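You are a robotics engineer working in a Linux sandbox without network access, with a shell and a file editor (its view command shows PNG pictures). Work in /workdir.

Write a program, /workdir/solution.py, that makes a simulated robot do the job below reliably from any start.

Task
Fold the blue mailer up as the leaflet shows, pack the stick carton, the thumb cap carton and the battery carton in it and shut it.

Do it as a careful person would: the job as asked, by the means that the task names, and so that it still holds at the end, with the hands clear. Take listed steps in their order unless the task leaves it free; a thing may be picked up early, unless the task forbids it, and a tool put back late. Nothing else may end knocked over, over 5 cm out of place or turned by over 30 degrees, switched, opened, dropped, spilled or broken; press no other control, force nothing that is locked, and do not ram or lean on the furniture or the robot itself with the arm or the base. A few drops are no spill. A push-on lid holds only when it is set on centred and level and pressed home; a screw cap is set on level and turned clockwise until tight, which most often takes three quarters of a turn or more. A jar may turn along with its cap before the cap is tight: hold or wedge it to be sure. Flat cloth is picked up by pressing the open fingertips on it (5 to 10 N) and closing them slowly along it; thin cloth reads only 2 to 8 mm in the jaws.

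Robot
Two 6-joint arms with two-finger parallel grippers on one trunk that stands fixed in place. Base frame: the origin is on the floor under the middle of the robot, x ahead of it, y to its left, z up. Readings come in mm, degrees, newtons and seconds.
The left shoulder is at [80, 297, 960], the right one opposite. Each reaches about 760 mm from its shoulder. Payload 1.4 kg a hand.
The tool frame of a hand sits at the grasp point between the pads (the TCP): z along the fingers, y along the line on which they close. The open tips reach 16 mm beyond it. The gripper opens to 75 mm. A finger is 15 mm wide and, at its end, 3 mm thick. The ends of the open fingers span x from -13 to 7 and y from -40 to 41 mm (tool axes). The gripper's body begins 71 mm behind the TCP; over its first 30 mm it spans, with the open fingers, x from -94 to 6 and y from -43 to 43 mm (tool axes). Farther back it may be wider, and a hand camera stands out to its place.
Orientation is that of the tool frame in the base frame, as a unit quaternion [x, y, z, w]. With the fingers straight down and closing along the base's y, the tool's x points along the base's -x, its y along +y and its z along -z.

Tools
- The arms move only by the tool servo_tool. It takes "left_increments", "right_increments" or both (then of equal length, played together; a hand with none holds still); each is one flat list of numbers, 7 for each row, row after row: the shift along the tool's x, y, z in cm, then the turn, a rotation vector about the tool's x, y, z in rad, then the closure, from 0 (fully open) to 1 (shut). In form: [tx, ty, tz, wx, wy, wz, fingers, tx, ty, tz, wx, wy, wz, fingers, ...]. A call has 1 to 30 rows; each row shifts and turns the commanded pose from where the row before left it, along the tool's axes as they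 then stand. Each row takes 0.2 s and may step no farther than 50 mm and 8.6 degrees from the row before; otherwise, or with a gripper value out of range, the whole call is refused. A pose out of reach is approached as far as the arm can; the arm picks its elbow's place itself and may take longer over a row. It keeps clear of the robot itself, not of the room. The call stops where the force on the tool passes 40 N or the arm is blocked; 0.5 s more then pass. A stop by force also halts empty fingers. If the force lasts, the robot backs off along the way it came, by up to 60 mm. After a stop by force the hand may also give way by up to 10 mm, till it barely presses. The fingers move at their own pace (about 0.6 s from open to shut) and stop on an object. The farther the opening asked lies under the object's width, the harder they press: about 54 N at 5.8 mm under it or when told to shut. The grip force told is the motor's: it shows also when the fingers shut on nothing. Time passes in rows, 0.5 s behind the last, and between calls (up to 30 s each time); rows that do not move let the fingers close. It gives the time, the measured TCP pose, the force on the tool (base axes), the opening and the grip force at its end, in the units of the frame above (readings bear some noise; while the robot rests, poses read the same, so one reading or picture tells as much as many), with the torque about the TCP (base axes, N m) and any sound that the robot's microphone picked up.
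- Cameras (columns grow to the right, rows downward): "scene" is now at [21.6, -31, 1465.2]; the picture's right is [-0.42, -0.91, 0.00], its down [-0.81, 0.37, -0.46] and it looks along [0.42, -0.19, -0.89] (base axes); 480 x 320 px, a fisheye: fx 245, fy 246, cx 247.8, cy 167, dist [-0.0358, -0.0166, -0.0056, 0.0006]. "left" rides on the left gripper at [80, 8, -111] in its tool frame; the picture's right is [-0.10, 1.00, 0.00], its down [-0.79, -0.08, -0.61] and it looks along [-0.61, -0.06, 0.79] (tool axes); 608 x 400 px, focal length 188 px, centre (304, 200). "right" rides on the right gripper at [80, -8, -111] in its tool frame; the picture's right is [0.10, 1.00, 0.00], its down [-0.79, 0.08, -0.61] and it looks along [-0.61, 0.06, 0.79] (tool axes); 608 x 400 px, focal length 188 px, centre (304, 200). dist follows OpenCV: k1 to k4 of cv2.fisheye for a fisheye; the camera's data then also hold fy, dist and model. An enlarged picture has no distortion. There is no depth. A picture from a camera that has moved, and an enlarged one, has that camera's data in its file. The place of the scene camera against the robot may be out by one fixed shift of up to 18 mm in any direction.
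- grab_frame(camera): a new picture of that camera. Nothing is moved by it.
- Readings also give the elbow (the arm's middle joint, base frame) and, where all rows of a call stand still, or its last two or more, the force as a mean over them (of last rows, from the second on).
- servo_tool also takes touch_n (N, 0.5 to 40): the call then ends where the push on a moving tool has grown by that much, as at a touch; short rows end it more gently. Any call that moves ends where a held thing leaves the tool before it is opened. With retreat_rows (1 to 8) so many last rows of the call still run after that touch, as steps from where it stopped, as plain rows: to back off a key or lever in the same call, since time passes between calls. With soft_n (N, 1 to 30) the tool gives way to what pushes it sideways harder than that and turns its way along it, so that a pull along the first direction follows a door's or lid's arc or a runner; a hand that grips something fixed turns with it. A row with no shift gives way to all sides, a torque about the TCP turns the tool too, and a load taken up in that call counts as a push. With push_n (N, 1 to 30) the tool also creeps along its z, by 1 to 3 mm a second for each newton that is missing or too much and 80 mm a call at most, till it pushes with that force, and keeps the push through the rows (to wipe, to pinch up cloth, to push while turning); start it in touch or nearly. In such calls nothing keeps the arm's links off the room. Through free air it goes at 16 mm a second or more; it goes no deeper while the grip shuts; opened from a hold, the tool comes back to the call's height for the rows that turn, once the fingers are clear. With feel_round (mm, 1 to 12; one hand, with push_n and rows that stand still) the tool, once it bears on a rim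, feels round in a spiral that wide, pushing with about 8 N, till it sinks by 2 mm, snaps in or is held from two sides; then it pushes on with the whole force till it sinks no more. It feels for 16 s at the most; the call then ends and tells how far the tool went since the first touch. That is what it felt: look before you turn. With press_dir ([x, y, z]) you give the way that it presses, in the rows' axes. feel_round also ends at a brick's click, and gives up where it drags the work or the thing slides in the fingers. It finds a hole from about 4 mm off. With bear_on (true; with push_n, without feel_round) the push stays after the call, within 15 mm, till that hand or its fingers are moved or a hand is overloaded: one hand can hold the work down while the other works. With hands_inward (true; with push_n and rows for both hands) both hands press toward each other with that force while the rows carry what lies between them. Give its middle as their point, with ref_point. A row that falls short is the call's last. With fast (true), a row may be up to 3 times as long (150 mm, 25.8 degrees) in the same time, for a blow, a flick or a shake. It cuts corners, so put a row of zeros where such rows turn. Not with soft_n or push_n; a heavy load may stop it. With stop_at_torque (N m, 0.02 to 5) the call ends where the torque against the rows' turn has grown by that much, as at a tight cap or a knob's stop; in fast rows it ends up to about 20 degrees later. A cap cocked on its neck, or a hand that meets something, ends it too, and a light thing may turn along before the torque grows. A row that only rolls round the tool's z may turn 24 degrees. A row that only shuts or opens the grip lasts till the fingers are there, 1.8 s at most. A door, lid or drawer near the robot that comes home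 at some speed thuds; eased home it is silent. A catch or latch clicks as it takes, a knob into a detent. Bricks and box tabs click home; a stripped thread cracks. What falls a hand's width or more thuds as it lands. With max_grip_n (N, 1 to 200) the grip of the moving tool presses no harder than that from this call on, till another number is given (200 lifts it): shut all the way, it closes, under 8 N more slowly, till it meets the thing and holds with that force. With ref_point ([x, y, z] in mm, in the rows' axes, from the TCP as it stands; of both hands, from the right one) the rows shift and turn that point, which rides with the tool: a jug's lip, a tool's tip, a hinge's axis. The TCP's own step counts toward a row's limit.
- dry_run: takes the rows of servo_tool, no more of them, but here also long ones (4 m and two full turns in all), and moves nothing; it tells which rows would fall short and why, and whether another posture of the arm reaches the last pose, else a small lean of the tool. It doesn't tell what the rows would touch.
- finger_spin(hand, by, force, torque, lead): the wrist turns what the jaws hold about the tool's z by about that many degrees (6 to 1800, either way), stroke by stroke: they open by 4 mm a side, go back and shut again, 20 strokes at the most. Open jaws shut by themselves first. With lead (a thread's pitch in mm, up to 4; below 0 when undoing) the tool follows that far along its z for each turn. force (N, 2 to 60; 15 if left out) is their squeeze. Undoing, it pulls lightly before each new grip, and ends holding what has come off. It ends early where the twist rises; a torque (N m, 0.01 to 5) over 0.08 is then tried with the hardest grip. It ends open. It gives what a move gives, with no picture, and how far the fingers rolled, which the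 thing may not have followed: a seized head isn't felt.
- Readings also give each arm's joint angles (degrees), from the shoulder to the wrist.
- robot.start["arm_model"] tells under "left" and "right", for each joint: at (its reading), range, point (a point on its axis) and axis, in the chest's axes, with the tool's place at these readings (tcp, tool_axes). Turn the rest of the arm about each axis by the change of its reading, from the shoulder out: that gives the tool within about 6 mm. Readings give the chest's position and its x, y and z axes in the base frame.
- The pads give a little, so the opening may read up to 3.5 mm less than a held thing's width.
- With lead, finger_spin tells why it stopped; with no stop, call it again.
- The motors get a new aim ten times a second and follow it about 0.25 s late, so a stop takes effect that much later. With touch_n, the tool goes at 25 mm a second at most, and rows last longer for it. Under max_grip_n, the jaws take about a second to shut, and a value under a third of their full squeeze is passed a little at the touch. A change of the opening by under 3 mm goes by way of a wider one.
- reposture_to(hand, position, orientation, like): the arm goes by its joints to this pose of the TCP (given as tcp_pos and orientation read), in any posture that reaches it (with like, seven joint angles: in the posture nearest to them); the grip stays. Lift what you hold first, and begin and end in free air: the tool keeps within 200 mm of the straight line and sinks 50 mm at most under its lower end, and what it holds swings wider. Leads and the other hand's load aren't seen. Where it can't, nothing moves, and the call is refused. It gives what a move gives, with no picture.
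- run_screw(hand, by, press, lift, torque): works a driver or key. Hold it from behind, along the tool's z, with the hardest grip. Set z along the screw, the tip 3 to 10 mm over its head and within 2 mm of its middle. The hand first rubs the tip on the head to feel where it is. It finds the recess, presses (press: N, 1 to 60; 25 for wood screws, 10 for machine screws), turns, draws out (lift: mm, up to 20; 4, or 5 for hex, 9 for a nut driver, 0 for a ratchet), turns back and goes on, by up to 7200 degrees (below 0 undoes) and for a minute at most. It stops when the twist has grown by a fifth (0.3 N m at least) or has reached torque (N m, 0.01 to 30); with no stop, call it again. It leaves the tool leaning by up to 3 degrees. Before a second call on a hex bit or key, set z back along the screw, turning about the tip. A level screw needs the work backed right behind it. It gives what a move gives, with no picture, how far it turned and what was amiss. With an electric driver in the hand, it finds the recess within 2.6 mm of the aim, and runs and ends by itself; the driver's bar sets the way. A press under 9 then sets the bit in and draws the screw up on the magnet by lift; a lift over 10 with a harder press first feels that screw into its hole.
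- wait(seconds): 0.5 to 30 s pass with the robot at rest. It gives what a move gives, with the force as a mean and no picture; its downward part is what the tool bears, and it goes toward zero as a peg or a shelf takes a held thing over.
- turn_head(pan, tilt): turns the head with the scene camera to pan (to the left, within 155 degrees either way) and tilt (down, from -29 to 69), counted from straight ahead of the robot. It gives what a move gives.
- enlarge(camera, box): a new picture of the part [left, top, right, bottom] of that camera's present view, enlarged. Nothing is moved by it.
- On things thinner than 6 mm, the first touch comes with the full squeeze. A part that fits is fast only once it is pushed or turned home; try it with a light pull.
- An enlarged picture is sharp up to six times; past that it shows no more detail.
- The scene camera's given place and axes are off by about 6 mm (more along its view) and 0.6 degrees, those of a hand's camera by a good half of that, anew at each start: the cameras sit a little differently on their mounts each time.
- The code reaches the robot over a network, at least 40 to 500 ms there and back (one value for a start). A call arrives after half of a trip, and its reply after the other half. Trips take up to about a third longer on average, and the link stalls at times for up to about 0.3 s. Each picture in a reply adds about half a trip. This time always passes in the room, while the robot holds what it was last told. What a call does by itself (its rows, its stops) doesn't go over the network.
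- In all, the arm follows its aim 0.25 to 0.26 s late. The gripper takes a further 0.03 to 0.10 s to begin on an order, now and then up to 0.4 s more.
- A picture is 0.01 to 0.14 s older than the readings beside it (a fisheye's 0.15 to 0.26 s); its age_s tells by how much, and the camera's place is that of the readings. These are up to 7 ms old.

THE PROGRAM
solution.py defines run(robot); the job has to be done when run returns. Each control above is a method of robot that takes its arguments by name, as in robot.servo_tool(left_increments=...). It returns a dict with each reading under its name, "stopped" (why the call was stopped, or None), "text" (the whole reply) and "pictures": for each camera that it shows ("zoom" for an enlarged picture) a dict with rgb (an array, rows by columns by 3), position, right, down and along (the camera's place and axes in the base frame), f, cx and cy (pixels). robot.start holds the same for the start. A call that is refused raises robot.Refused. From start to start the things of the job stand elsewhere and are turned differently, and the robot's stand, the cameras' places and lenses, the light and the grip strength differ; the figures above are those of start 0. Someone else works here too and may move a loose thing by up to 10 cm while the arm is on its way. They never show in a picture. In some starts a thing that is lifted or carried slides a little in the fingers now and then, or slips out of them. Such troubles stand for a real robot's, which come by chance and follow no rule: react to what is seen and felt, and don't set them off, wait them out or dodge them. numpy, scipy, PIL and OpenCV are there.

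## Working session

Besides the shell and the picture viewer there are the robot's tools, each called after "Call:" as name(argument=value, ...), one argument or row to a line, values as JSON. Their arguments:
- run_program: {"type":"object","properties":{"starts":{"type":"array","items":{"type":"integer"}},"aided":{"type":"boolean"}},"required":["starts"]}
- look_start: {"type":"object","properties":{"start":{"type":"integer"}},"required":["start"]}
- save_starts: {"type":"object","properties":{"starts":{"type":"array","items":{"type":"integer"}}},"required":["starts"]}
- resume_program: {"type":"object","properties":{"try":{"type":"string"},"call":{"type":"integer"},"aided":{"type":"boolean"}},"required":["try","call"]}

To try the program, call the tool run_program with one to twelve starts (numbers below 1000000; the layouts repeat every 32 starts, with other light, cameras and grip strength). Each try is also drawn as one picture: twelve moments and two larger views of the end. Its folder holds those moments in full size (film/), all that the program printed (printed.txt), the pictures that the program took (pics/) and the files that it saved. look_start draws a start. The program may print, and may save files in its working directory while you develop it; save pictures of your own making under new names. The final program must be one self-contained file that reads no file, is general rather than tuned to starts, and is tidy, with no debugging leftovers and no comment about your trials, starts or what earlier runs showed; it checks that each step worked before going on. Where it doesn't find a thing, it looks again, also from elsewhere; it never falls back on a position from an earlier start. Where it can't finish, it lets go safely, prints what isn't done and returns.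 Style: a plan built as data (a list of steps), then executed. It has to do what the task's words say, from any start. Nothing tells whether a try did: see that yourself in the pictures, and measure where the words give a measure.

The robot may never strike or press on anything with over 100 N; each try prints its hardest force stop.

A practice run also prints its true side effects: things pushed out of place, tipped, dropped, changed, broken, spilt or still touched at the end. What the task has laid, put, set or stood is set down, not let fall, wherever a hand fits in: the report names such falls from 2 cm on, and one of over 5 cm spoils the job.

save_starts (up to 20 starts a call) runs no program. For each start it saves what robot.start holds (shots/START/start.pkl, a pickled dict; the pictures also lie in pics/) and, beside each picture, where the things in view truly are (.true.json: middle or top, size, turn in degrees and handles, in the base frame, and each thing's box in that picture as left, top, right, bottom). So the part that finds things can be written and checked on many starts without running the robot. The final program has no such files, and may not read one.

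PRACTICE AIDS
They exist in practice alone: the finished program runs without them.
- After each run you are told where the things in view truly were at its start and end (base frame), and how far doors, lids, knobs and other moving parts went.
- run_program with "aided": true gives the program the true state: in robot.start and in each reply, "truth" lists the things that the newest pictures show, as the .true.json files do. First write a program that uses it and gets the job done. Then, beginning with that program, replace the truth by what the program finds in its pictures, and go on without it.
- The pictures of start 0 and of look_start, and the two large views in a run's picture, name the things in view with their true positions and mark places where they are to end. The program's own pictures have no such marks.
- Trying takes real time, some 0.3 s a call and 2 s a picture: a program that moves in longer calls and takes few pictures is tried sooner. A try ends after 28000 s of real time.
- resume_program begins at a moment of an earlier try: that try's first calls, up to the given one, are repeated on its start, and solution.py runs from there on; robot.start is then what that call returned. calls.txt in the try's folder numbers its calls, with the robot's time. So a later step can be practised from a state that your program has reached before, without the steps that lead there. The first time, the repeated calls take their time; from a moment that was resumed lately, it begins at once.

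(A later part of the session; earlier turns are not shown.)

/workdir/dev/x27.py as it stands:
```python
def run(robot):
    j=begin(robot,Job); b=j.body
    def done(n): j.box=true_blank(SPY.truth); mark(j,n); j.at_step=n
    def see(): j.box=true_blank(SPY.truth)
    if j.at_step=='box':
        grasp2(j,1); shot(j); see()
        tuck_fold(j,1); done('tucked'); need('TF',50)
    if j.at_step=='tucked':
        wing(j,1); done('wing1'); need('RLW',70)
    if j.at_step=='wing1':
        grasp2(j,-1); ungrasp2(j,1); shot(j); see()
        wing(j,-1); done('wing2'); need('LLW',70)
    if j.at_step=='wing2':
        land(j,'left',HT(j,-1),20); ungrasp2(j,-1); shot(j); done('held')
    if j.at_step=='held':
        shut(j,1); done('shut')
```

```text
truly, at the end (base frame, mm): blue mailer middle [455.0, 277.0, 741.0], turned -83.0 degrees; stick carton middle [624.0, 29.0, 748.0], turned 82.0 degrees; blue mailer inside top [459.0, 277.0, 743.0], turned -83.0 degrees; thumb cap carton middle [682.0, -84.0, 748.0], turned -150.0 degrees; battery carton middle [593.0, -79.0, 748.0], turned 67.0 degrees; blue mailer left front ear middle [357.0, 373.0, 741.0], turned to -0.0 degrees (shut 90.0, open 0.0); blue mailer front wall middle [369.0, 266.0, 741.0], turned to 0.0 degrees (shut 90.0, open 0.0); blue mailer left outer wall middle [440.0, 400.0, 741.0], turned to -0.0 degrees (shut 90.0, open 0.0); blue mailer left wall top middle [435.0, 439.0, 741.0], turned to -0.0 degrees (shut 90.0, open 0.0); blue mailer left inner wall middle [431.0, 476.0, 741.0], turned to -0.0 degrees (shut 90.0, open 0.0); yellow lead middle [451.0, 574.0, 743.0]; blue mailer left back ear middle [527.0, 394.0, 741.0], turned to 0.0 degrees (shut 90.0, open 0.0); blue mailer right front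 ear middle [383.0, 160.0, 741.0], turned to -0.0 degrees (shut 90.0, open 0.0); blue mailer back wall middle [541.0, 288.0, 741.0], turned to -0.0 degrees (shut 90.0, open 0.0); yellow plug middle [522.0, 551.0, 746.0], turned -90.0 degrees; blue mailer right outer wall middle [470.0, 154.0, 741.0], turned to -0.0 degrees (shut 90.0, open 0.0)
truly, parts that move: blue mailer right front ear turns from 90 (shut) to 0 (open) degrees: -0 at the start, -0 to -0 on the way, -0 at the end; blue mailer front wall turns from 90 (shut) to 0 (open) degrees: 0 at the start, 0 to 0 on the way, 0 at the end; blue mailer right outer wall turns from 90 (shut) to 0 (open) degrees: -0 at the start, -0 to -0 on the way, -0 at the end; blue mailer right wall top turns from 90 (shut) to 0 (open) degrees: -0 at the start, -0 to -0 on the way, -0 at the end; blue mailer right inner wall turns from 90 (shut) to 0 (open) degrees: -0 at the start, -0 to -0 on the way, -0 at the end; blue mailer left front ear turns from 90 (shut) to 0 (open) degrees: -0 at the start, -0 to -0 on the way, -0 at the end; blue mailer right back ear turns from 90 (shut) to 0 (open) degrees: 0 at the start, 0 to 0 on the way, 0 at the end; blue mailer left outer wall turns from 90 (shut) to 0 (open) degrees: -0 at the start, -0 to -0 on the way, -0 at the end
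   >> 1 left joints allow a turn about the tool's z of: [100.0, -150.0]
   >> 1 right joints allow a turn about the tool's z of: [150.0, -100.0]
blank [466.6 273.9 740. ] off [11.6 -3.1 -1. ] -0.1 head [ 0.4  0.1 -0. ] edges 344.0 -132.0 back [832. 832. 828. 828.]
   green [-0.6  1.9] 0.8
   white [0.7 0.9] 0.5
   orange [-0.7  0.8] 0.5
28

start 50: the program ran to its end; ended at 7 s after 13 calls; force stops 0; side effects: none; picture: runs/077_start50/film.png
truly, at the start (base frame, mm): blue mailer middle [490.0, 212.0, 741.0], turned -76.0 degrees; stick carton middle [467.0, -56.0, 748.0], turned -40.0 degrees; blue mailer inside top [494.0, 213.0, 743.0], turned -76.0 degrees; thumb cap carton middle [732.0, 42.0, 748.0], turned 150.0 degrees; battery carton middle [740.0, -56.0, 748.0], turned 154.0 degrees; blue mailer front wall middle [406.0, 192.0, 741.0], turned to -0.0 degrees (shut 90.0, open 0.0); blue mailer left front ear middle [381.0, 297.0, 741.0], turned to -0.0 degrees (shut 90.0, open 0.0); blue mailer right front ear middle [432.0, 88.0, 741.0], turned to -0.0 degrees (shut 90.0, open 0.0); blue mailer left outer wall middle [461.0, 333.0, 741.0], turned to -0.0 degrees (shut 90.0, open 0.0); blue mailer right outer wall middle [519.0, 92.0, 741.0], turned to -0.0 degrees (shut 90.0, open 0.0); blue mailer left wall top middle [452.0, 371.0, 741.0], turned to -0.0 degrees (shut 90.0, open 0.0); blue mailer right wall top middle [528.0, 54.0, 741.0], turned to -0.0 degrees (shut 90.0, open 0.0); blue mailer left inner wall middle [443.0, 408.0, 741.0], turned to -0.0 degrees (shut 90.0, open 0.0); blue mailer back wall middle [575.0, 233.0, 741.0], turned to -0.0 degrees (shut 90.0, open 0.0); blue mailer right inner wall middle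 [537.0, 17.0, 741.0], turned to -0.0 degrees (shut 90.0, open 0.0); blue mailer left back ear middle [548.0, 337.0, 741.0], turned to 0.0 degrees (shut 90.0, open 0.0)
truly, at the end (base frame, mm): blue mailer middle [490.0, 212.0, 741.0], turned -76.0 degrees; stick carton middle [467.0, -56.0, 748.0], turned -40.0 degrees; blue mailer inside top [494.0, 213.0, 743.0], turned -76.0 degrees; thumb cap carton middle [732.0, 42.0, 748.0], turned 150.0 degrees; battery carton middle [740.0, -56.0, 748.0], turned 154.0 degrees; blue mailer left front ear middle [381.0, 297.0, 741.0], turned to -0.0 degrees (shut 90.0, open 0.0); blue mailer left inner wall middle [443.0, 408.0, 741.0], turned to -0.0 degrees (shut 90.0, open 0.0); blue mailer left wall top middle [452.0, 371.0, 741.0], turned to -0.0 degrees (shut 90.0, open 0.0); blue mailer left outer wall middle [461.0, 333.0, 741.0], turned to -0.0 degrees (shut 90.0, open 0.0); blue mailer front wall middle [406.0, 192.0, 741.0], turned to -0.0 degrees (shut 90.0, open 0.0); yellow lead middle [502.0, 574.0, 743.0]; blue mailer left back ear middle [548.0, 337.0, 741.0], turned to 0.0 degrees (shut 90.0, open 0.0); yellow plug middle [573.0, 551.0, 746.0], turned -90.0 degrees; black lead middle [501.0, 668.0, 743.0]; blue mailer back wall middle [575.0, 233.0, 741.0], turned to -0.0 degrees (shut 90.0, open 0.0); yellow plug middle [573.0, 597.0, 746.0], turned -90.0 degrees
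truly, parts that move: blue mailer front wall turns from 90 (shut) to 0 (open) degrees: -0 at the start, -0 to -0 on the way, -0 at the end; blue mailer left front ear turns from 90 (shut) to 0 (open) degrees: -0 at the start, -0 to -0 on the way, -0 at the end; blue mailer right front ear turns from 90 (shut) to 0 (open) degrees: -0 at the start, -0 to -0 on the way, -0 at the end; blue mailer left outer wall turns from 90 (shut) to 0 (open) degrees: -0 at the start, -0 to -0 on the way, -0 at the end; blue mailer right outer wall turns from 90 (shut) to 0 (open) degrees: -0 at the start, -0 to -0 on the way, -0 at the end; blue mailer left wall top turns from 90 (shut) to 0 (open) degrees: -0 at the start, -0 to -0 on the way, -0 at the end; blue mailer right wall top turns from 90 (shut) to 0 (open) degrees: -0 at the start, -0 to -0 on the way, -0 at the end; blue mailer left inner wall turns from 90 (shut) to 0 (open) degrees: -0 at the start, -0 to -0 on the way, -0 at the end
   >> 1 left joints allow a turn about the tool's z of: [100.0, -150.0]
   >> 1 right joints allow a turn about the tool's z of: [150.0, -100.0]
blank [482.8 212.2 740. ] off [-7.2  0.2 -1. ] -0.4 head [-0.3  0.6  0. ] edges 376.0 -128.0 back [976. 852. 860. 860.]
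   green [-0.7 -0.1] 0.8
   white [-0.7  0.3] 0.5
   orange [1.3 1.1] -0.5
21

start 51: the program ran to its end; ended at 6 s after 13 calls; force stops 0; side effects: none; picture: runs/077_start51/film.png
truly, at the start (base frame, mm): blue mailer middle [413.0, 85.0, 741.0], turned 85.0 degrees; stick carton middle [335.0, -257.0, 748.0], turned 106.0 degrees; blue mailer inside top [409.0, 85.0, 743.0], turned 85.0 degrees; thumb cap carton middle [460.0, -231.0, 748.0], turned 177.0 degrees; battery carton middle [562.0, -211.0, 748.0], turned -49.0 degrees; blue mailer left lid wing middle [233.0, -2.0, 741.0], turned to 0.0 degrees (shut 90.0, open 0.0); blue mailer lid middle [241.0, 100.0, 741.0], turned to -0.0 degrees (shut 90.0, open 0.0); blue mailer left back ear middle [318.0, -15.0, 741.0], turned to 0.0 degrees (shut 90.0, open 0.0); blue mailer back wall middle [326.0, 93.0, 741.0], turned to -0.0 degrees (shut 90.0, open 0.0); blue mailer tuck flap middle [160.0, 108.0, 741.0], turned to -0.0 degrees (shut 90.0, open 0.0); blue mailer left inner wall middle [395.0, -115.0, 741.0], turned to -0.0 degrees (shut 90.0, open 0.0); blue mailer left outer wall middle [402.0, -39.0, 741.0], turned to -0.0 degrees (shut 90.0, open 0.0); blue mailer right lid wing middle [251.0, 203.0, 741.0], turned to 0.0 degrees (shut 90.0, open 0.0); blue mailer right back ear middle [337.0, 200.0, 741.0], turned to 0.0 degrees (shut 90.0, open 0.0); blue mailer left wall top middle [399.0, -77.0, 741.0], turned to -0.0 degrees (shut 90.0, open 0.0); blue mailer right outer wall middle [424.0, 209.0, 741.0], turned to -0.0 degrees (shut 90.0, open 0.0)
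truly, at the end (base frame, mm): blue mailer middle [413.0, 85.0, 741.0], turned 85.0 degrees; stick carton middle [335.0, -257.0, 748.0], turned 106.0 degrees; blue mailer inside top [409.0, 85.0, 743.0], turned 85.0 degrees; thumb cap carton middle [460.0, -231.0, 748.0], turned 177.0 degrees; battery carton middle [562.0, -211.0, 748.0], turned -49.0 degrees; yellow lead middle [351.0, 374.0, 743.0]; black lead middle [351.0, 468.0, 743.0]; yellow plug middle [423.0, 397.0, 746.0], turned -90.0 degrees; black plug middle [420.0, 445.0, 746.0], turned -90.0 degrees; yellow plug middle [423.0, 351.0, 746.0], turned -90.0 degrees; black plug middle [420.0, 491.0, 746.0], turned -90.0 degrees; blue mailer right inner wall middle [431.0, 285.0, 741.0], turned to 0.0 degrees (shut 90.0, open 0.0); red plug middle [423.0, 539.0, 746.0], turned -90.0 degrees; blue mailer right lid wing middle [251.0, 203.0, 741.0], turned to 0.0 degrees (shut 90.0, open 0.0); blue mailer right back ear middle [337.0, 200.0, 741.0], turned to 0.0 degrees (shut 90.0, open 0.0); blue mailer right wall top middle [427.0, 247.0, 741.0], turned to -0.0 degrees (shut 90.0, open 0.0)
truly, parts that move: blue mailer left lid wing turns from 90 (shut) to 0 (open) degrees: 0 at the start, 0 to 0 on the way, 0 at the end; blue mailer lid turns from 90 (shut) to 0 (open) degrees: -0 at the start, -0 to -0 on the way, -0 at the end; blue mailer left back ear turns from 90 (shut) to 0 (open) degrees: 0 at the start, 0 to 0 on the way, 0 at the end; blue mailer back wall turns from 90 (shut) to 0 (open) degrees: -0 at the start, -0 to -0 on the way, -0 at the end; blue mailer tuck flap turns from 90 (shut) to 0 (open) degrees: -0 at the start, -0 to -0 on the way, -0 at the end; blue mailer left inner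 wall turns from 90 (shut) to 0 (open) degrees: -0 at the start, -0 to -0 on the way, -0 at the end; blue mailer left outer wall turns from 90 (shut) to 0 (open) degrees: -0 at the start, -0 to -0 on the way, -0 at the end; blue mailer right lid wing turns from 90 (shut) to 0 (open) degrees: 0 at the start, 0 to 0 on the way, 0 at the end
   >> 1 left joints allow a turn about the tool's z of: [100.0, -150.0]
   >> 1 right joints allow a turn about the tool's z of: [150.0, -100.0]
blank [414.9  82.7 740. ] off [ 1.9 -2.3 -1. ] -0.5 head [-0.2  0.5  0. ] edges 240.0 -332.0 back [700. 704. 708. 704.]
   green [-2.5  1.3] -1.5
   white [-1.8 -0.2] -1.2
   orange [-1.4  1.8] -0.2
30

start 52: the program ran to its end; ended at 8 s after 13 calls; force stops 0; side effects: none; picture: runs/077_start52/film.png
truly, at the start (base frame, mm): blue mailer middle [371.0, 124.0, 741.0], turned -77.0 degrees; stick carton middle [353.0, -146.0, 748.0], turned 77.0 degrees; blue mailer inside top [375.0, 125.0, 743.0], turned -77.0 degrees; thumb cap carton middle [280.0, -86.0, 748.0], turned 89.0 degrees; battery carton middle [537.0, -58.0, 748.0], turned 136.0 degrees; blue mailer right front ear middle [312.0, 0.0, 741.0], turned to -0.0 degrees (shut 90.0, open 0.0); blue mailer right inner wall middle [417.0, -71.0, 741.0], turned to -0.0 degrees (shut 90.0, open 0.0); blue mailer right wall top middle [408.0, -34.0, 741.0], turned to -0.0 degrees (shut 90.0, open 0.0); blue mailer right outer wall middle [399.0, 3.0, 741.0], turned to -0.0 degrees (shut 90.0, open 0.0); blue mailer front wall middle [287.0, 104.0, 741.0], turned to 0.0 degrees (shut 90.0, open 0.0); blue mailer left front ear middle [263.0, 209.0, 741.0], turned to -0.0 degrees (shut 90.0, open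 0.0); blue mailer left outer wall middle [343.0, 245.0, 741.0], turned to -0.0 degrees (shut 90.0, open 0.0); blue mailer back wall middle [456.0, 144.0, 741.0], turned to -0.0 degrees (shut 90.0, open 0.0); blue mailer right back ear middle [479.0, 39.0, 741.0], turned to 0.0 degrees (shut 90.0, open 0.0); blue mailer left wall top middle [334.0, 283.0, 741.0], turned to -0.0 degrees (shut 90.0, open 0.0); blue mailer left back ear middle [430.0, 249.0, 741.0], turned to 0.0 degrees (shut 90.0, open 0.0)
truly, at the end (base frame, mm): blue mailer middle [371.0, 124.0, 741.0], turned -77.0 degrees; stick carton middle [353.0, -146.0, 748.0], turned 77.0 degrees; blue mailer inside top [375.0, 125.0, 743.0], turned -77.0 degrees; thumb cap carton middle [280.0, -86.0, 748.0], turned 89.0 degrees; battery carton middle [537.0, -58.0, 748.0], turned 136.0 degrees; blue mailer left inner wall middle [325.0, 320.0, 741.0], turned to -0.0 degrees (shut 90.0, open 0.0); yellow lead middle [352.0, 524.0, 743.0]; blue mailer left wall top middle [334.0, 283.0, 741.0], turned to -0.0 degrees (shut 90.0, open 0.0); yellow plug middle [423.0, 501.0, 746.0], turned -90.0 degrees; blue mailer left outer wall middle [343.0, 245.0, 741.0], turned to -0.0 degrees (shut 90.0, open 0.0); blue mailer left front ear middle [263.0, 209.0, 741.0], turned to -0.0 degrees (shut 90.0, open 0.0); yellow plug middle [423.0, 547.0, 746.0], turned -90.0 degrees; black lead middle [351.0, 618.0, 743.0]; blue mailer left back ear middle [430.0, 249.0, 741.0], turned to 0.0 degrees (shut 90.0, open 0.0); black plug middle [420.0, 595.0, 746.0], turned -90.0 degrees; black plug middle [420.0, 641.0, 746.0], turned -90.0 degrees
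truly, parts that move: blue mailer right front ear turns from 90 (shut) to 0 (open) degrees: -0 at the start, -0 to -0 on the way, -0 at the end; blue mailer right inner wall turns from 90 (shut) to 0 (open) degrees: -0 at the start, -0 to -0 on the way, -0 at the end; blue mailer right wall top turns from 90 (shut) to 0 (open) degrees: -0 at the start, -0 to -0 on the way, -0 at the end; blue mailer right outer wall turns from 90 (shut) to 0 (open) degrees: -0 at the start, -0 to -0 on the way, -0 at the end; blue mailer front wall turns from 90 (shut) to 0 (open) degrees: 0 at the start, 0 to 0 on the way, 0 at the end; blue mailer left front ear turns from 90 (shut) to 0 (open) degrees: -0 at the start, -0 to -0 on the way, -0 at the end; blue mailer left outer wall turns from 90 (shut) to 0 (open) degrees: -0 at the start, -0 to -0 on the way, -0 at the end; blue mailer back wall turns from 90 (shut) to 0 (open) degrees: -0 at the start, -0 to -0 on the way, -0 at the end
   >> 1 left joints allow a turn about the tool's z of: [100.0, -150.0]
   >> 1 right joints allow a turn about the tool's z of: [150.0, -100.0]
blank [378.7 109.7 740. ] off [  7.7 -14.3  -1. ] -0.0 head [-0.3  0.3  0. ] edges 244.0 -192.0 back [724. 724. 724. 720.]
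   green [-0.6  0.3] -0.5
   white [-1.1  0. ] -0.2
   orange [-0.1 -0.2] 0.2
31

start 53: the program ran to its end; ended at 10 s after 13 calls; force stops 0; side effects: none; picture: runs/077_start53/film.png
truly, at the start (base frame, mm): blue mailer middle [283.0, 149.0, 741.0], turned -88.0 degrees; stick carton middle [270.0, -143.0, 748.0], turned 121.0 degrees; blue mailer inside top [287.0, 150.0, 743.0], turned -88.0 degrees; thumb cap carton middle [556.0, -120.0, 748.0], turned 6.0 degrees; battery carton middle [453.0, -123.0, 748.0], turned 61.0 degrees; blue mailer right outer wall middle [288.0, 25.0, 741.0], turned to -0.0 degrees (shut 90.0, open 0.0); blue mailer right front ear middle [202.0, 38.0, 741.0], turned to -0.0 degrees (shut 90.0, open 0.0); blue mailer front wall middle [196.0, 146.0, 741.0], turned to -0.0 degrees (shut 90.0, open 0.0); blue mailer right wall top middle [290.0, -13.0, 741.0], turned to -0.0 degrees (shut 90.0, open 0.0); blue mailer right back ear middle [373.0, 45.0, 741.0], turned to 0.0 degrees (shut 90.0, open 0.0); blue mailer back wall middle [370.0, 153.0, 741.0], turned to -0.0 degrees (shut 90.0, open 0.0); blue mailer right inner wall middle [291.0, -51.0, 741.0], turned to -0.0 degrees (shut 90.0, open 0.0); blue mailer left front ear middle [193.0, 253.0, 741.0], turned to -0.0 degrees (shut 90.0, open 0.0); blue mailer left outer wall middle [277.0, 273.0, 741.0], turned to -0.0 degrees (shut 90.0, open 0.0); blue mailer left back ear middle [364.0, 261.0, 741.0], turned to 0.0 degrees (shut 90.0, open 0.0); blue mailer right lid wing middle [459.0, 54.0, 741.0], turned to 0.0 degrees (shut 90.0, open 0.0)
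truly, at the end (base frame, mm): blue mailer middle [283.0, 149.0, 741.0], turned -88.0 degrees; stick carton middle [270.0, -143.0, 748.0], turned 121.0 degrees; blue mailer inside top [287.0, 150.0, 743.0], turned -88.0 degrees; thumb cap carton middle [556.0, -120.0, 748.0], turned 6.0 degrees; battery carton middle [453.0, -123.0, 748.0], turned 61.0 degrees; blue mailer left inner wall middle [274.0, 350.0, 741.0], turned to -0.0 degrees (shut 90.0, open 0.0); blue mailer left wall top middle [276.0, 312.0, 741.0], turned to -0.0 degrees (shut 90.0, open 0.0); yellow lead middle [302.0, 524.0, 743.0]; blue mailer left outer wall middle [277.0, 273.0, 741.0], turned to -0.0 degrees (shut 90.0, open 0.0); yellow plug middle [373.0, 501.0, 746.0], turned -90.0 degrees; blue mailer left front ear middle [193.0, 253.0, 741.0], turned to -0.0 degrees (shut 90.0, open 0.0); blue mailer left back ear middle [364.0, 261.0, 741.0], turned to 0.0 degrees (shut 90.0, open 0.0); yellow plug middle [373.0, 547.0, 746.0], turned -90.0 degrees; black plug middle [370.0, 595.0, 746.0], turned -90.0 degrees; black lead middle [301.0, 618.0, 743.0]; blue mailer left lid wing middle [450.0, 260.0, 741.0], turned to 0.0 degrees (shut 90.0, open 0.0)
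truly, parts that move: blue mailer right outer wall turns from 90 (shut) to 0 (open) degrees: -0 at the start, -0 to -0 on the way, -0 at the end; blue mailer right front ear turns from 90 (shut) to 0 (open) degrees: -0 at the start, -0 to -0 on the way, -0 at the end; blue mailer front wall turns from 90 (shut) to 0 (open) degrees: -0 at the start, -0 to -0 on the way, -0 at the end; blue mailer right wall top turns from 90 (shut) to 0 (open) degrees: -0 at the start, -0 to -0 on the way, -0 at the end; blue mailer right back ear turns from 90 (shut) to 0 (open) degrees: 0 at the start, 0 to 0 on the way, 0 at the end; blue mailer back wall turns from 90 (shut) to 0 (open) degrees: -0 at the start, -0 to -0 on the way, -0 at the end; blue mailer right inner wall turns from 90 (shut) to 0 (open) degrees: -0 at the start, -0 to -0 on the way, -0 at the end; blue mailer left front ear turns from 90 (shut) to 0 (open) degrees: -0 at the start, -0 to -0 on the way, -0 at the end
   >> 1 left joints allow a turn about the tool's z of: [100.0, -150.0]
   >> 1 right joints allow a turn about the tool's z of: [150.0, -100.0]
blank [297.4 162.9 740. ] off [14.4 13.9 -1. ] 0.3 head [-0.2  0.3  0. ] edges 212.0 -164.0 back [804. 672. 676. 680.]
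   green [-2.  -0.4] -0.8
   white [-0.6  0.7] -0.2
   orange [0.4 0.6] -0.2
33

start 60: the program ran to its end; ended at 8 s after 13 calls; force stops 0; side effects: none; picture: runs/077_start60/film.png
truly, at the start (base frame, mm): blue mailer middle [379.0, -10.0, 741.0], turned -117.0 degrees; stick carton middle [379.0, -297.0, 748.0], turned -154.0 degrees; blue mailer inside top [382.0, -12.0, 743.0], turned -117.0 degrees; thumb cap carton middle [402.0, -218.0, 748.0], turned 8.0 degrees; battery carton middle [288.0, -263.0, 748.0], turned 9.0 degrees; blue mailer front wall middle [302.0, 30.0, 741.0], turned to 0.0 degrees (shut 90.0, open 0.0); blue mailer right front ear middle [254.0, -67.0, 741.0], turned to -0.0 degrees (shut 90.0, open 0.0); blue mailer left front ear middle [352.0, 125.0, 741.0], turned to -0.0 degrees (shut 90.0, open 0.0); blue mailer right outer wall middle [322.0, -120.0, 741.0], turned to -0.0 degrees (shut 90.0, open 0.0); blue mailer right wall top middle [305.0, -155.0, 741.0], turned to -0.0 degrees (shut 90.0, open 0.0); blue mailer left outer wall middle [435.0, 100.0, 741.0], turned to -0.0 degrees (shut 90.0, open 0.0); blue mailer back wall middle [456.0, -50.0, 741.0], turned to -0.0 degrees (shut 90.0, open 0.0); blue mailer right inner wall middle [287.0, -189.0, 741.0], turned to -0.0 degrees (shut 90.0, open 0.0); blue mailer right back ear middle [406.0, -145.0, 741.0], turned to 0.0 degrees (shut 90.0, open 0.0); blue mailer left wall top middle [453.0, 135.0, 741.0], turned to -0.0 degrees (shut 90.0, open 0.0); blue mailer left back ear middle [504.0, 47.0, 741.0], turned to 0.0 degrees (shut 90.0, open 0.0)
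truly, at the end (base frame, mm): blue mailer middle [379.0, -10.0, 741.0], turned -117.0 degrees; stick carton middle [379.0, -297.0, 748.0], turned -154.0 degrees; blue mailer inside top [382.0, -12.0, 743.0], turned -117.0 degrees; thumb cap carton middle [402.0, -218.0, 748.0], turned 8.0 degrees; battery carton middle [288.0, -263.0, 748.0], turned 9.0 degrees; yellow lead middle [351.0, 374.0, 743.0]; black lead middle [351.0, 468.0, 743.0]; yellow plug middle [423.0, 397.0, 746.0], turned -90.0 degrees; black plug middle [420.0, 445.0, 746.0], turned -90.0 degrees; yellow plug middle [423.0, 351.0, 746.0], turned -90.0 degrees; black plug middle [420.0, 491.0, 746.0], turned -90.0 degrees; red plug middle [423.0, 539.0, 746.0], turned -90.0 degrees; blue mailer right inner wall middle [287.0, -189.0, 741.0], turned to -0.0 degrees (shut 90.0, open 0.0); blue mailer right wall top middle [305.0, -155.0, 741.0], turned to -0.0 degrees (shut 90.0, open 0.0); blue mailer right outer wall middle [322.0, -120.0, 741.0], turned to -0.0 degrees (shut 90.0, open 0.0); blue mailer right back ear middle [406.0, -145.0, 741.0], turned to 0.0 degrees (shut 90.0, open 0.0)
truly, parts that move: blue mailer front wall turns from 90 (shut) to 0 (open) degrees: 0 at the start, 0 to 0 on the way, 0 at the end; blue mailer right front ear turns from 90 (shut) to 0 (open) degrees: -0 at the start, -0 to -0 on the way, -0 at the end; blue mailer left front ear turns from 90 (shut) to 0 (open) degrees: -0 at the start, -0 to -0 on the way, -0 at the end; blue mailer right outer wall turns from 90 (shut) to 0 (open) degrees: -0 at the start, -0 to -0 on the way, -0 at the end; blue mailer right wall top turns from 90 (shut) to 0 (open) degrees: -0 at the start, -0 to -0 on the way,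 -0 at the end; blue mailer left outer wall turns from 90 (shut) to 0 (open) degrees: -0 at the start, -0 to -0 on the way, -0 at the end; blue mailer back wall turns from 90 (shut) to 0 (open) degrees: -0 at the start, -0 to -0 on the way, -0 at the end; blue mailer right inner wall turns from 90 (shut) to 0 (open) degrees: -0 at the start, -0 to -0 on the way, -0 at the end
   >> 1 left joints allow a turn about the tool's z of: [100.0, -150.0]
   >> 1 right joints allow a turn about the tool's z of: [150.0, -100.0]
blank [369.9   2.7 740. ] off [-9.1 12.7 -1. ] -0.0 head [-0.2  0.2  0. ] edges 232.0 -312.0 back [696. 704. 704. 708.]
   green [0.1 0.7] 0.2
   white [1.  0.5] 0.8
   orange [0.6 1.1] -0.5
31

start 63: the program ran to its end; ended at 8 s after 12 calls; force stops 0; side effects: none; picture: runs/077_start63/film.png
truly, at the start (base frame, mm): blue mailer middle [361.0, 218.0, 741.0], turned -118.0 degrees; stick carton middle [321.0, -131.0, 748.0], turned 2.0 degrees; blue mailer inside top [364.0, 216.0, 743.0], turned -118.0 degrees; thumb cap carton middle [407.0, -24.0, 748.0], turned -108.0 degrees; battery carton middle [492.0, -63.0, 748.0], turned 119.0 degrees; blue mailer right inner wall middle [267.0, 40.0, 741.0], turned to -0.0 degrees (shut 90.0, open 0.0); blue mailer right wall top middle [284.0, 74.0, 741.0], turned to -0.0 degrees (shut 90.0, open 0.0); blue mailer right front ear middle [235.0, 163.0, 741.0], turned to -0.0 degrees (shut 90.0, open 0.0); blue mailer right outer wall middle [303.0, 108.0, 741.0], turned to -0.0 degrees (shut 90.0, open 0.0); blue mailer right back ear middle [386.0, 83.0, 741.0], turned to 0.0 degrees (shut 90.0, open 0.0); blue mailer front wall middle [284.0, 258.0, 741.0], turned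 to 0.0 degrees (shut 90.0, open 0.0); blue mailer right lid wing middle [464.0, 46.0, 741.0], turned to 0.0 degrees (shut 90.0, open 0.0); blue mailer back wall middle [438.0, 177.0, 741.0], turned to -0.0 degrees (shut 90.0, open 0.0); blue mailer left front ear middle [336.0, 353.0, 741.0], turned to -0.0 degrees (shut 90.0, open 0.0); blue mailer left outer wall middle [419.0, 327.0, 741.0], turned to -0.0 degrees (shut 90.0, open 0.0); blue mailer left back ear middle [487.0, 273.0, 741.0], turned to 0.0 degrees (shut 90.0, open 0.0)
truly, at the end (base frame, mm): blue mailer middle [361.0, 218.0, 741.0], turned -118.0 degrees; stick carton middle [321.0, -131.0, 748.0], turned 2.0 degrees; blue mailer inside top [364.0, 216.0, 743.0], turned -118.0 degrees; thumb cap carton middle [407.0, -24.0, 748.0], turned -108.0 degrees; battery carton middle [492.0, -63.0, 748.0], turned 119.0 degrees; blue mailer left front ear middle [336.0, 353.0, 741.0], turned to -0.0 degrees (shut 90.0, open 0.0); yellow lead middle [301.0, 524.0, 743.0]; yellow plug middle [372.0, 501.0, 746.0], turned -90.0 degrees; blue mailer front wall middle [284.0, 258.0, 741.0], turned to 0.0 degrees (shut 90.0, open 0.0); blue mailer left outer wall middle [419.0, 327.0, 741.0], turned to -0.0 degrees (shut 90.0, open 0.0); blue mailer left wall top middle [437.0, 362.0, 741.0], turned to -0.0 degrees (shut 90.0, open 0.0); yellow plug middle [372.0, 547.0, 746.0], turned -90.0 degrees; blue mailer left inner wall middle [455.0, 395.0, 741.0], turned to -0.0 degrees (shut 90.0, open 0.0); black plug middle [370.0, 595.0, 746.0], turned -90.0 degrees; black lead middle [301.0, 618.0, 743.0]; blue mailer right front ear middle [235.0, 163.0, 741.0], turned to -0.0 degrees (shut 90.0, open 0.0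)
truly, parts that move: blue mailer right inner wall turns from 90 (shut) to 0 (open) degrees: -0 at the start, -0 to -0 on the way, -0 at the end; blue mailer right wall top turns from 90 (shut) to 0 (open) degrees: -0 at the start, -0 to -0 on the way, -0 at the end; blue mailer right front ear turns from 90 (shut) to 0 (open) degrees: -0 at the start, -0 to -0 on the way, -0 at the end; blue mailer right outer wall turns from 90 (shut) to 0 (open) degrees: -0 at the start, -0 to -0 on the way, -0 at the end; blue mailer right back ear turns from 90 (shut) to 0 (open) degrees: 0 at the start, 0 to 0 on the way, 0 at the end; blue mailer front wall turns from 90 (shut) to 0 (open) degrees: 0 at the start, 0 to 0 on the way, 0 at the end; blue mailer right lid wing turns from 90 (shut) to 0 (open) degrees: 0 at the start, 0 to 0 on the way, 0 at the end; blue mailer back wall turns from 90 (shut) to 0 (open) degrees: -0 at the start, -0 to -0 on the way, -0 at the end
   >> 1 left joints allow a turn about the tool's z of: [100.0, -150.0]
   >> 1 right joints allow a turn about the tool's z of: [150.0, -100.0]
blank [349.  221.9 740. ] off [-12.    3.9  -1. ] -0.1 head [ 0.3 -0.  -0. ] edges 180.0 -172.0 back [660. 660. 660. 656.]
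   green [0.7 1.3] 0.0
   white [-0.9  0.8] 0.2
   the stick carton is not in sight
22
```

```bash
cd /workdir; wc -l src/* dev/xlib.py dev/x15.py dev/x23.py dev/x27.py; cat src/p0_geom.py src/p1_arm.py
```

```text
   21 src/dbg.py
  152 src/p0_geom.py
  203 src/p1_arm.py
  343 src/p2_vision.py
   44 src/p3_calib.py
   71 src/p4_job.py
  668 dev/xlib.py
   48 dev/x15.py
   37 dev/x23.py
   16 dev/x27.py
 1603 total
import re

import cv2
import numpy as np
from scipy.optimize import least_squares
from scipy.spatial.transform import Rotation

HANDS = {"left": 1, "right": -1}
X, Y, Z = np.eye(3)


class Failed(Exception):
    """A step that could not be done."""


# ---------------------------------------------------------------- geometry

def vec(*values):
    return np.hstack(values).astype(float)


def unit(v):
    v = np.asarray(v, float)
    return v / np.linalg.norm(v)


def turn(rotvec):
    """Rotation matrix of a rotation vector in degrees."""
    return cv2.Rodrigues(np.radians(np.asarray(rotvec, float)))[0]


def turn_of(R):
    """Rotation vector, in degrees, of a rotation matrix."""
    return np.degrees(Rotation.from_matrix(R).as_rotvec())


def cos(deg):
    return np.cos(np.radians(deg))


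def sin(deg):
    return np.sin(np.radians(deg))


def heading(v):
    return np.degrees(np.arctan2(v[1], v[0]))


def wrap(deg, period=360):
    return (deg + period / 2) % period - period / 2


def lean(azimuth, tilt):
    """The downward direction, leant by tilt so that it points toward azimuth."""
    return vec(sin(tilt) * cos(azimuth), sin(tilt) * sin(azimuth), -cos(tilt))


def tool_axes(z, x):
    """Tool axes with the fingers along z and the camera's side toward x."""
    z = unit(z)
    y = unit(np.cross(z, x))
    return np.column_stack([np.cross(y, z), y, z])


class Frame:
    """A rigid placement: origin p and axes R."""

    def __init__(self, p=(0, 0, 0), R=np.eye(3)):
        self.p, self.R = np.array(p, float), np.array(R, float)

    def __call__(self, points):
        return np.asarray(points, float) @ self.R.T + self.p

    def __matmul__(self, other):
        return Frame(self(other.p), self.R @ other.R)

    def inverse(self):
        return Frame(-self.R.T @ self.p, self.R.T)

    def toward(self, other, share):
        return Frame(self.p + share * (other.p - self.p), self.R @ turn(share * turn_of(self.R.T @ other.R)))


def level_frame(x, y, z, yaw):
    return Frame((x, y, z), turn(Z * yaw))


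# -------------------------------------------------------------- kinematics

WRIST_TO_TCP = vec(44, 0, 166.3)
TIP = vec(0, 0, 16)
OPENING = 75.0


def shoulder(hand):
    return vec(60, 300 * HANDS[hand], 960)


def chain(hand, q):
    """Tool frame, joint points and joint axes at the angles q."""
    s = HANDS[hand]
    links = (((0, 0, 0), -s * Z, 0), ((20, 0, 0), Y, 0), ((0, 0, 264), Y, 0),
             ((-60, 0, 245), Y, 0), ((0, 0, 74), -s * X, 90), ((0, 0, 0), -s * Z, 0))
    p, R, points, axes = shoulder(hand), np.eye(3), [], []
    for angle, (link, axis, zero) in zip(q, links):
        p = p + R @ link
        points.append(p)
        axes.append(R @ axis)
        R = R @ turn(axis * (angle - zero))
    return Frame(p + R @ WRIST_TO_TCP, R), np.array(points), np.array(axes)


def solve_joints(hand, tool):
    """Joint angles for a tool frame, and how far (degrees) they stay from their limits."""
    s = HANDS[hand]
    wrist = tool(-WRIST_TO_TCP) - shoulder(hand)
    yaw = heading(wrist)
    M = turn(-Z * yaw) @ tool.R
    pitch = wrap(np.degrees(np.arctan2(M[0, 2], M[2, 2])) - 120) + 120
    side = -np.degrees(np.arcsin(np.clip(M[1, 2], -1, 1)))
    roll = np.degrees(np.arctan2(M[1, 0], M[1, 1]))
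    r, z = np.hypot(*wrist[:2]) - 20 - 74 * sin(pitch), wrist[2] - 74 * cos(pitch)
    upper, fore, span = 264.0, 252.24, np.hypot(r, z)
    bend = np.arccos(np.clip((span ** 2 - upper ** 2 - fore ** 2) / (2 * upper * fore), -1, 1))
    lift = np.degrees(np.arctan2(r, z) - np.arctan2(fore * np.sin(bend), upper + fore * np.cos(bend)))
    elbow = np.degrees(bend) + 13.76
    q = vec(-s * yaw, lift, elbow, pitch - lift - elbow, 90 - s * side, -s * roll)
    margin = min(88 - abs(q[3]), 88 - abs(side), 118 - abs(roll), 175 - elbow, (upper + fore - span) / 2)
    return q, margin


HAND_POINTS = np.array([(0, 0, 10), (88, 0, -124), (-70, 0, -85), (-44, 0, -130), (-20, 45, -65), (-20, -45, -65),
                        -WRIST_TO_TCP])
HAND_RADII = vec(0, 3, 24, 15, 0, 0, 15)


def chest_clearance(tool):
    """How far (mm) the hand stays from the robot's chest."""
    points = tool(HAND_POINTS)
    return (np.hypot(np.maximum(points[:, 0] - 135, 0), np.maximum(points[:, 2] - 875, 0)) - 42 - HAND_RADII).min()


def joint_torques(points, axes, at, force):
    return np.cross(axes, at - points) @ force / 1000


def gravity_torques(tool, points, axes):
    masses = ((1.5, points[1:3].mean(0), 2), (1.0, points[2:4].mean(0), 3), (0.45, points[3], 3),
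              (0.4, points[4], 4), (0.7, tool((-40, 0, -95)), 6))
    return sum(joint_torques(points, axes, at, -9.81 * kg * Z) * (np.arange(6) < n) for kg, at, n in masses)


# -------------------------------------------------------------------- arms

STIFFNESS = np.radians([80, 80, 80, 15, 10, 10])
TRAIL = vec(0.22, 0.75, 0.45, 0.33, 0.45, 0.38)
SAG = vec(0, 0.1, 0.1, 0.45, 0.15, 0)


class Aim:
    """A waypoint: a tool frame, the opening and the force that the fingertips are to give."""

    def __init__(self, tool, opening=0.0, force=(0, 0, 0), touch=TIP, step=None):
        self.tool, self.opening, self.force = tool, float(opening), np.array(force, float)
        self.touch, self.step = np.array(touch, float), step

    def slowly(self, step=4):
        return Aim(self.tool, self.opening, self.force, self.touch, step)

    def toward(self, other, share):
        return Aim(self.tool.toward(other.tool, share), self.opening + share * (other.opening - self.opening),
                   self.force + share * (other.force - self.force), self.touch + share * (other.touch - self.touch))

    def shifted(self, shift, force=(0, 0, 0)):
        return Aim(Frame(self.tool.p + shift, self.tool.R), self.opening, force, self.touch)

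    def opened(self, opening):
        return Aim(self.tool, opening, self.force, self.touch)


class Arm:
    """One arm: what it reads, what it was told, and how both differ from where it truly is."""

    def __init__(self, hand, reply):
        self.hand = hand
        self.errors, self.sightings = np.zeros(18), []
        self.read(reply)
        self.settle()

    def read(self, reply):
        self.reading = Frame(reply[self.hand + "_tcp_pos"],
                             Rotation.from_quat(reply[self.hand + "_orientation"]).as_matrix())
        self.opening = reply[self.hand + "_grip_width"]
        self.force = vec(reply[self.hand + "_wrist_force"])

    def settle(self):
        """Take the measured pose as the commanded one, as the robot does after a stop."""
        self.command = self.reading
        self.aim = Aim(self.tool, getattr(self, "aim", self).opening)
        self.joints = solve_joints(self.hand, self.reading)[0]
        self.slack = np.zeros(6)

    def base_error(self, errors):
        pivot = shoulder(self.hand)
        return Frame(pivot + errors[:3], turn(errors[3:6])) @ Frame(-pivot)

    def true_tool(self, reading, errors):
        q = solve_joints(self.hand, reading)[0]
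        q = q + errors[6:12] + SAG * gravity_torques(*chain(self.hand, q))
        return self.base_error(errors) @ chain(self.hand, q)[0]

    def mount_error(self, errors):
        return Frame(errors[12:15], turn(errors[15:18]))

    @property
    def tool(self):
        return self.true_tool(self.reading, self.errors)

    def camera_error(self):
        return self.tool @ self.mount_error(self.errors) @ self.reading.inverse()

    def joints_for(self, tool):
        q, margin = solve_joints(self.hand, self.base_error(self.errors).inverse() @ tool)
        return q - self.errors[6:12] - SAG * gravity_torques(*chain(self.hand, q)), margin

    def margin(self, aims):
        room = []
        for aim in aims:
            q, margin = self.joints_for(aim.tool)
            tool = chain(self.hand, q)[0]
            room.append(min(solve_joints(self.hand, tool)[1], chest_clearance(tool)) if margin > 0 else margin)
        return min(room)

    def swing(self, aim):
        """Waypoints to an aim along a straight line of the joints."""
        start, end = (solve_joints(self.hand, a.tool)[0] for a in (self.aim, aim))
        count = int(np.abs(end - start).max() / 5) + 1
        return [Aim(chain(self.hand, start + (end - start) * i / count)[0], aim.opening, step=45)
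                for i in range(1, count)] + [aim]

    def path(self, aims, usual):
        """The waypoints filled in so that no step is longer than step mm or 6 degrees."""
        filled, last = [], self.aim
        for aim in aims:
            step = aim.step or usual
            length = max(np.linalg.norm(aim.tool.p - last.tool.p) / step,
                         np.linalg.norm(turn_of(last.tool.R.T @ aim.tool.R)) / min(6, step / 3),
                         np.linalg.norm(aim.force - last.force) / 5)
            count = max(1, int(np.ceil(length - 1e-6)))
            filled += [last.toward(aim, (i + 1) / count) for i in range(count)]
            last = aim
        return filled

    def rows_to(self, aim):
        """Servo rows to one waypoint, leading the joints by their friction and by the wanted force."""
        q = self.joints_for(aim.tool)[0]
        tool, points, axes = chain(self.hand, q)
        self.slack = np.clip(self.slack + 2 * (q - self.joints), -TRAIL, TRAIL)
        lead = joint_torques(points, axes, tool(aim.touch), aim.force) / STIFFNESS
        goal = chain(self.hand, q + self.slack + lead)[0]
        size = max(np.linalg.norm(goal.p - self.command.p) / 48,
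                   np.linalg.norm(turn_of(self.command.R.T @ goal.R)) / 8.4)
        count, start, rows = max(1, int(np.ceil(size))), self.command, []
        for i in range(count):
            following = start.toward(goal, (i + 1) / count)
            step = self.command.inverse() @ following
            rows.append([*step.p / 10, *np.radians(turn_of(step.R)), np.clip(1 - aim.opening / OPENING, 0, 1)])
            self.command = following
        self.aim, self.joints = aim, q
        return rows


class Body:
    """The robot with both arms and its cameras."""

    def __init__(self, robot):
        self.robot = robot
        self.arms = {hand: Arm(hand, robot.start) for hand in HANDS}
        self.head_error = Frame()
        self.gains = {camera: np.ones(3) for camera in ("scene", *HANDS)}
        self.reply, self.wide, self.clicks = robot.start, None, 0

    def note(self, reply):
        self.reply = reply
        self.clicks += "heard: click" in reply["text"]
        for arm in self.arms.values():
            arm.read(reply)

    def wait(self, seconds):
        self.note(self.robot.wait(seconds=seconds))

    def move(self, ways, step=30, grip=None):
        """Play lists of waypoints together, one list for each hand named."""
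        paths = {hand: self.arms[hand].path(aims, step) for hand, aims in ways.items()}
        for _ in range(6):
            aims = {hand: arm.aim for hand, arm in self.arms.items()}
            reached = self.play(paths, grip)
            if reached is None:
                return
            for arm in self.arms.values():
                arm.settle()
            if "left the tool" not in (self.reply["stopped"] or ""):
                break
            paths = {hand: paths[hand][reached:] or paths[hand][-1:] if hand in paths else [aims[hand]]
                     for hand in HANDS}
        raise Failed(self.reply["stopped"] or "a pose was out of reach")

    def play(self, paths, grip):
        """Send the rows of these paths; the number of the waypoint at which the robot stopped, if it did."""
        rows, owners = {hand: [] for hand in paths}, []
        for i in range(max(map(len, paths.values()))):
            for hand, path in paths.items():
                rows[hand] += self.arms[hand].rows_to(path[min(i, len(path) - 1)])
            owners += [i] * (max(map(len, rows.values())) - len(owners))
            for played in rows.values():
                played += [[0] * 6 + played[-1][6:]] * (len(owners) - len(played))
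        for first in range(0, len(owners), 30):
            self.note(self.robot.servo_tool(**({"max_grip_n": grip} if grip else {}), **{
                hand + "_increments": [float(v) for row in played[first:first + 30] for v in row]
                for hand, played in rows.items()}))
            if self.reply["stopped"] or "out of reach" in self.reply["text"]:
                row = re.search(r"row (\d+)", self.reply["stopped"] or self.reply["text"])
                return owners[min(first + int(row[1]) - 1, len(owners) - 1)] if row else 0
        return None

    def picture(self, camera):
        error = self.head_error if camera == "scene" else self.arms[camera].camera_error()
        return View(self.robot.grab_frame(camera=camera)["pictures"][camera], error, self.gains[camera])

    def balanced_picture(self, camera):
        """A picture of the blank, after which this camera's colours are balanced."""
        view = self.picture(camera)
        gain = view.card_gain()
        self.gains[camera] = self.gains[camera] * gain
        view.balance(gain)
        return view

    def face(self, pan, tilt):
        self.note(self.robot.turn_head(pan=pan, tilt=tilt))
        self.wide = self.balanced_picture("scene")

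    def close_up(self, point, radius):
        """An enlarged picture from the head of what lies within radius of a point."""
        middle = self.wide.project(point)
        half = self.wide.f * radius / np.linalg.norm(point - self.wide.frame.p)
        height, width = self.wide.rgb.shape[:2]
        box = np.clip(vec(middle - half, middle + half), 0, (width, height) * 2)
        data = self.robot.enlarge(camera="scene", box=[int(v) for v in box])["pictures"]["zoom"]
        return View(data, self.head_error, self.gains["scene"])

    def correct_head(self, change):
        self.head_error = change @ self.head_error
        self.wide.frame = change @ self.wide.frame
```

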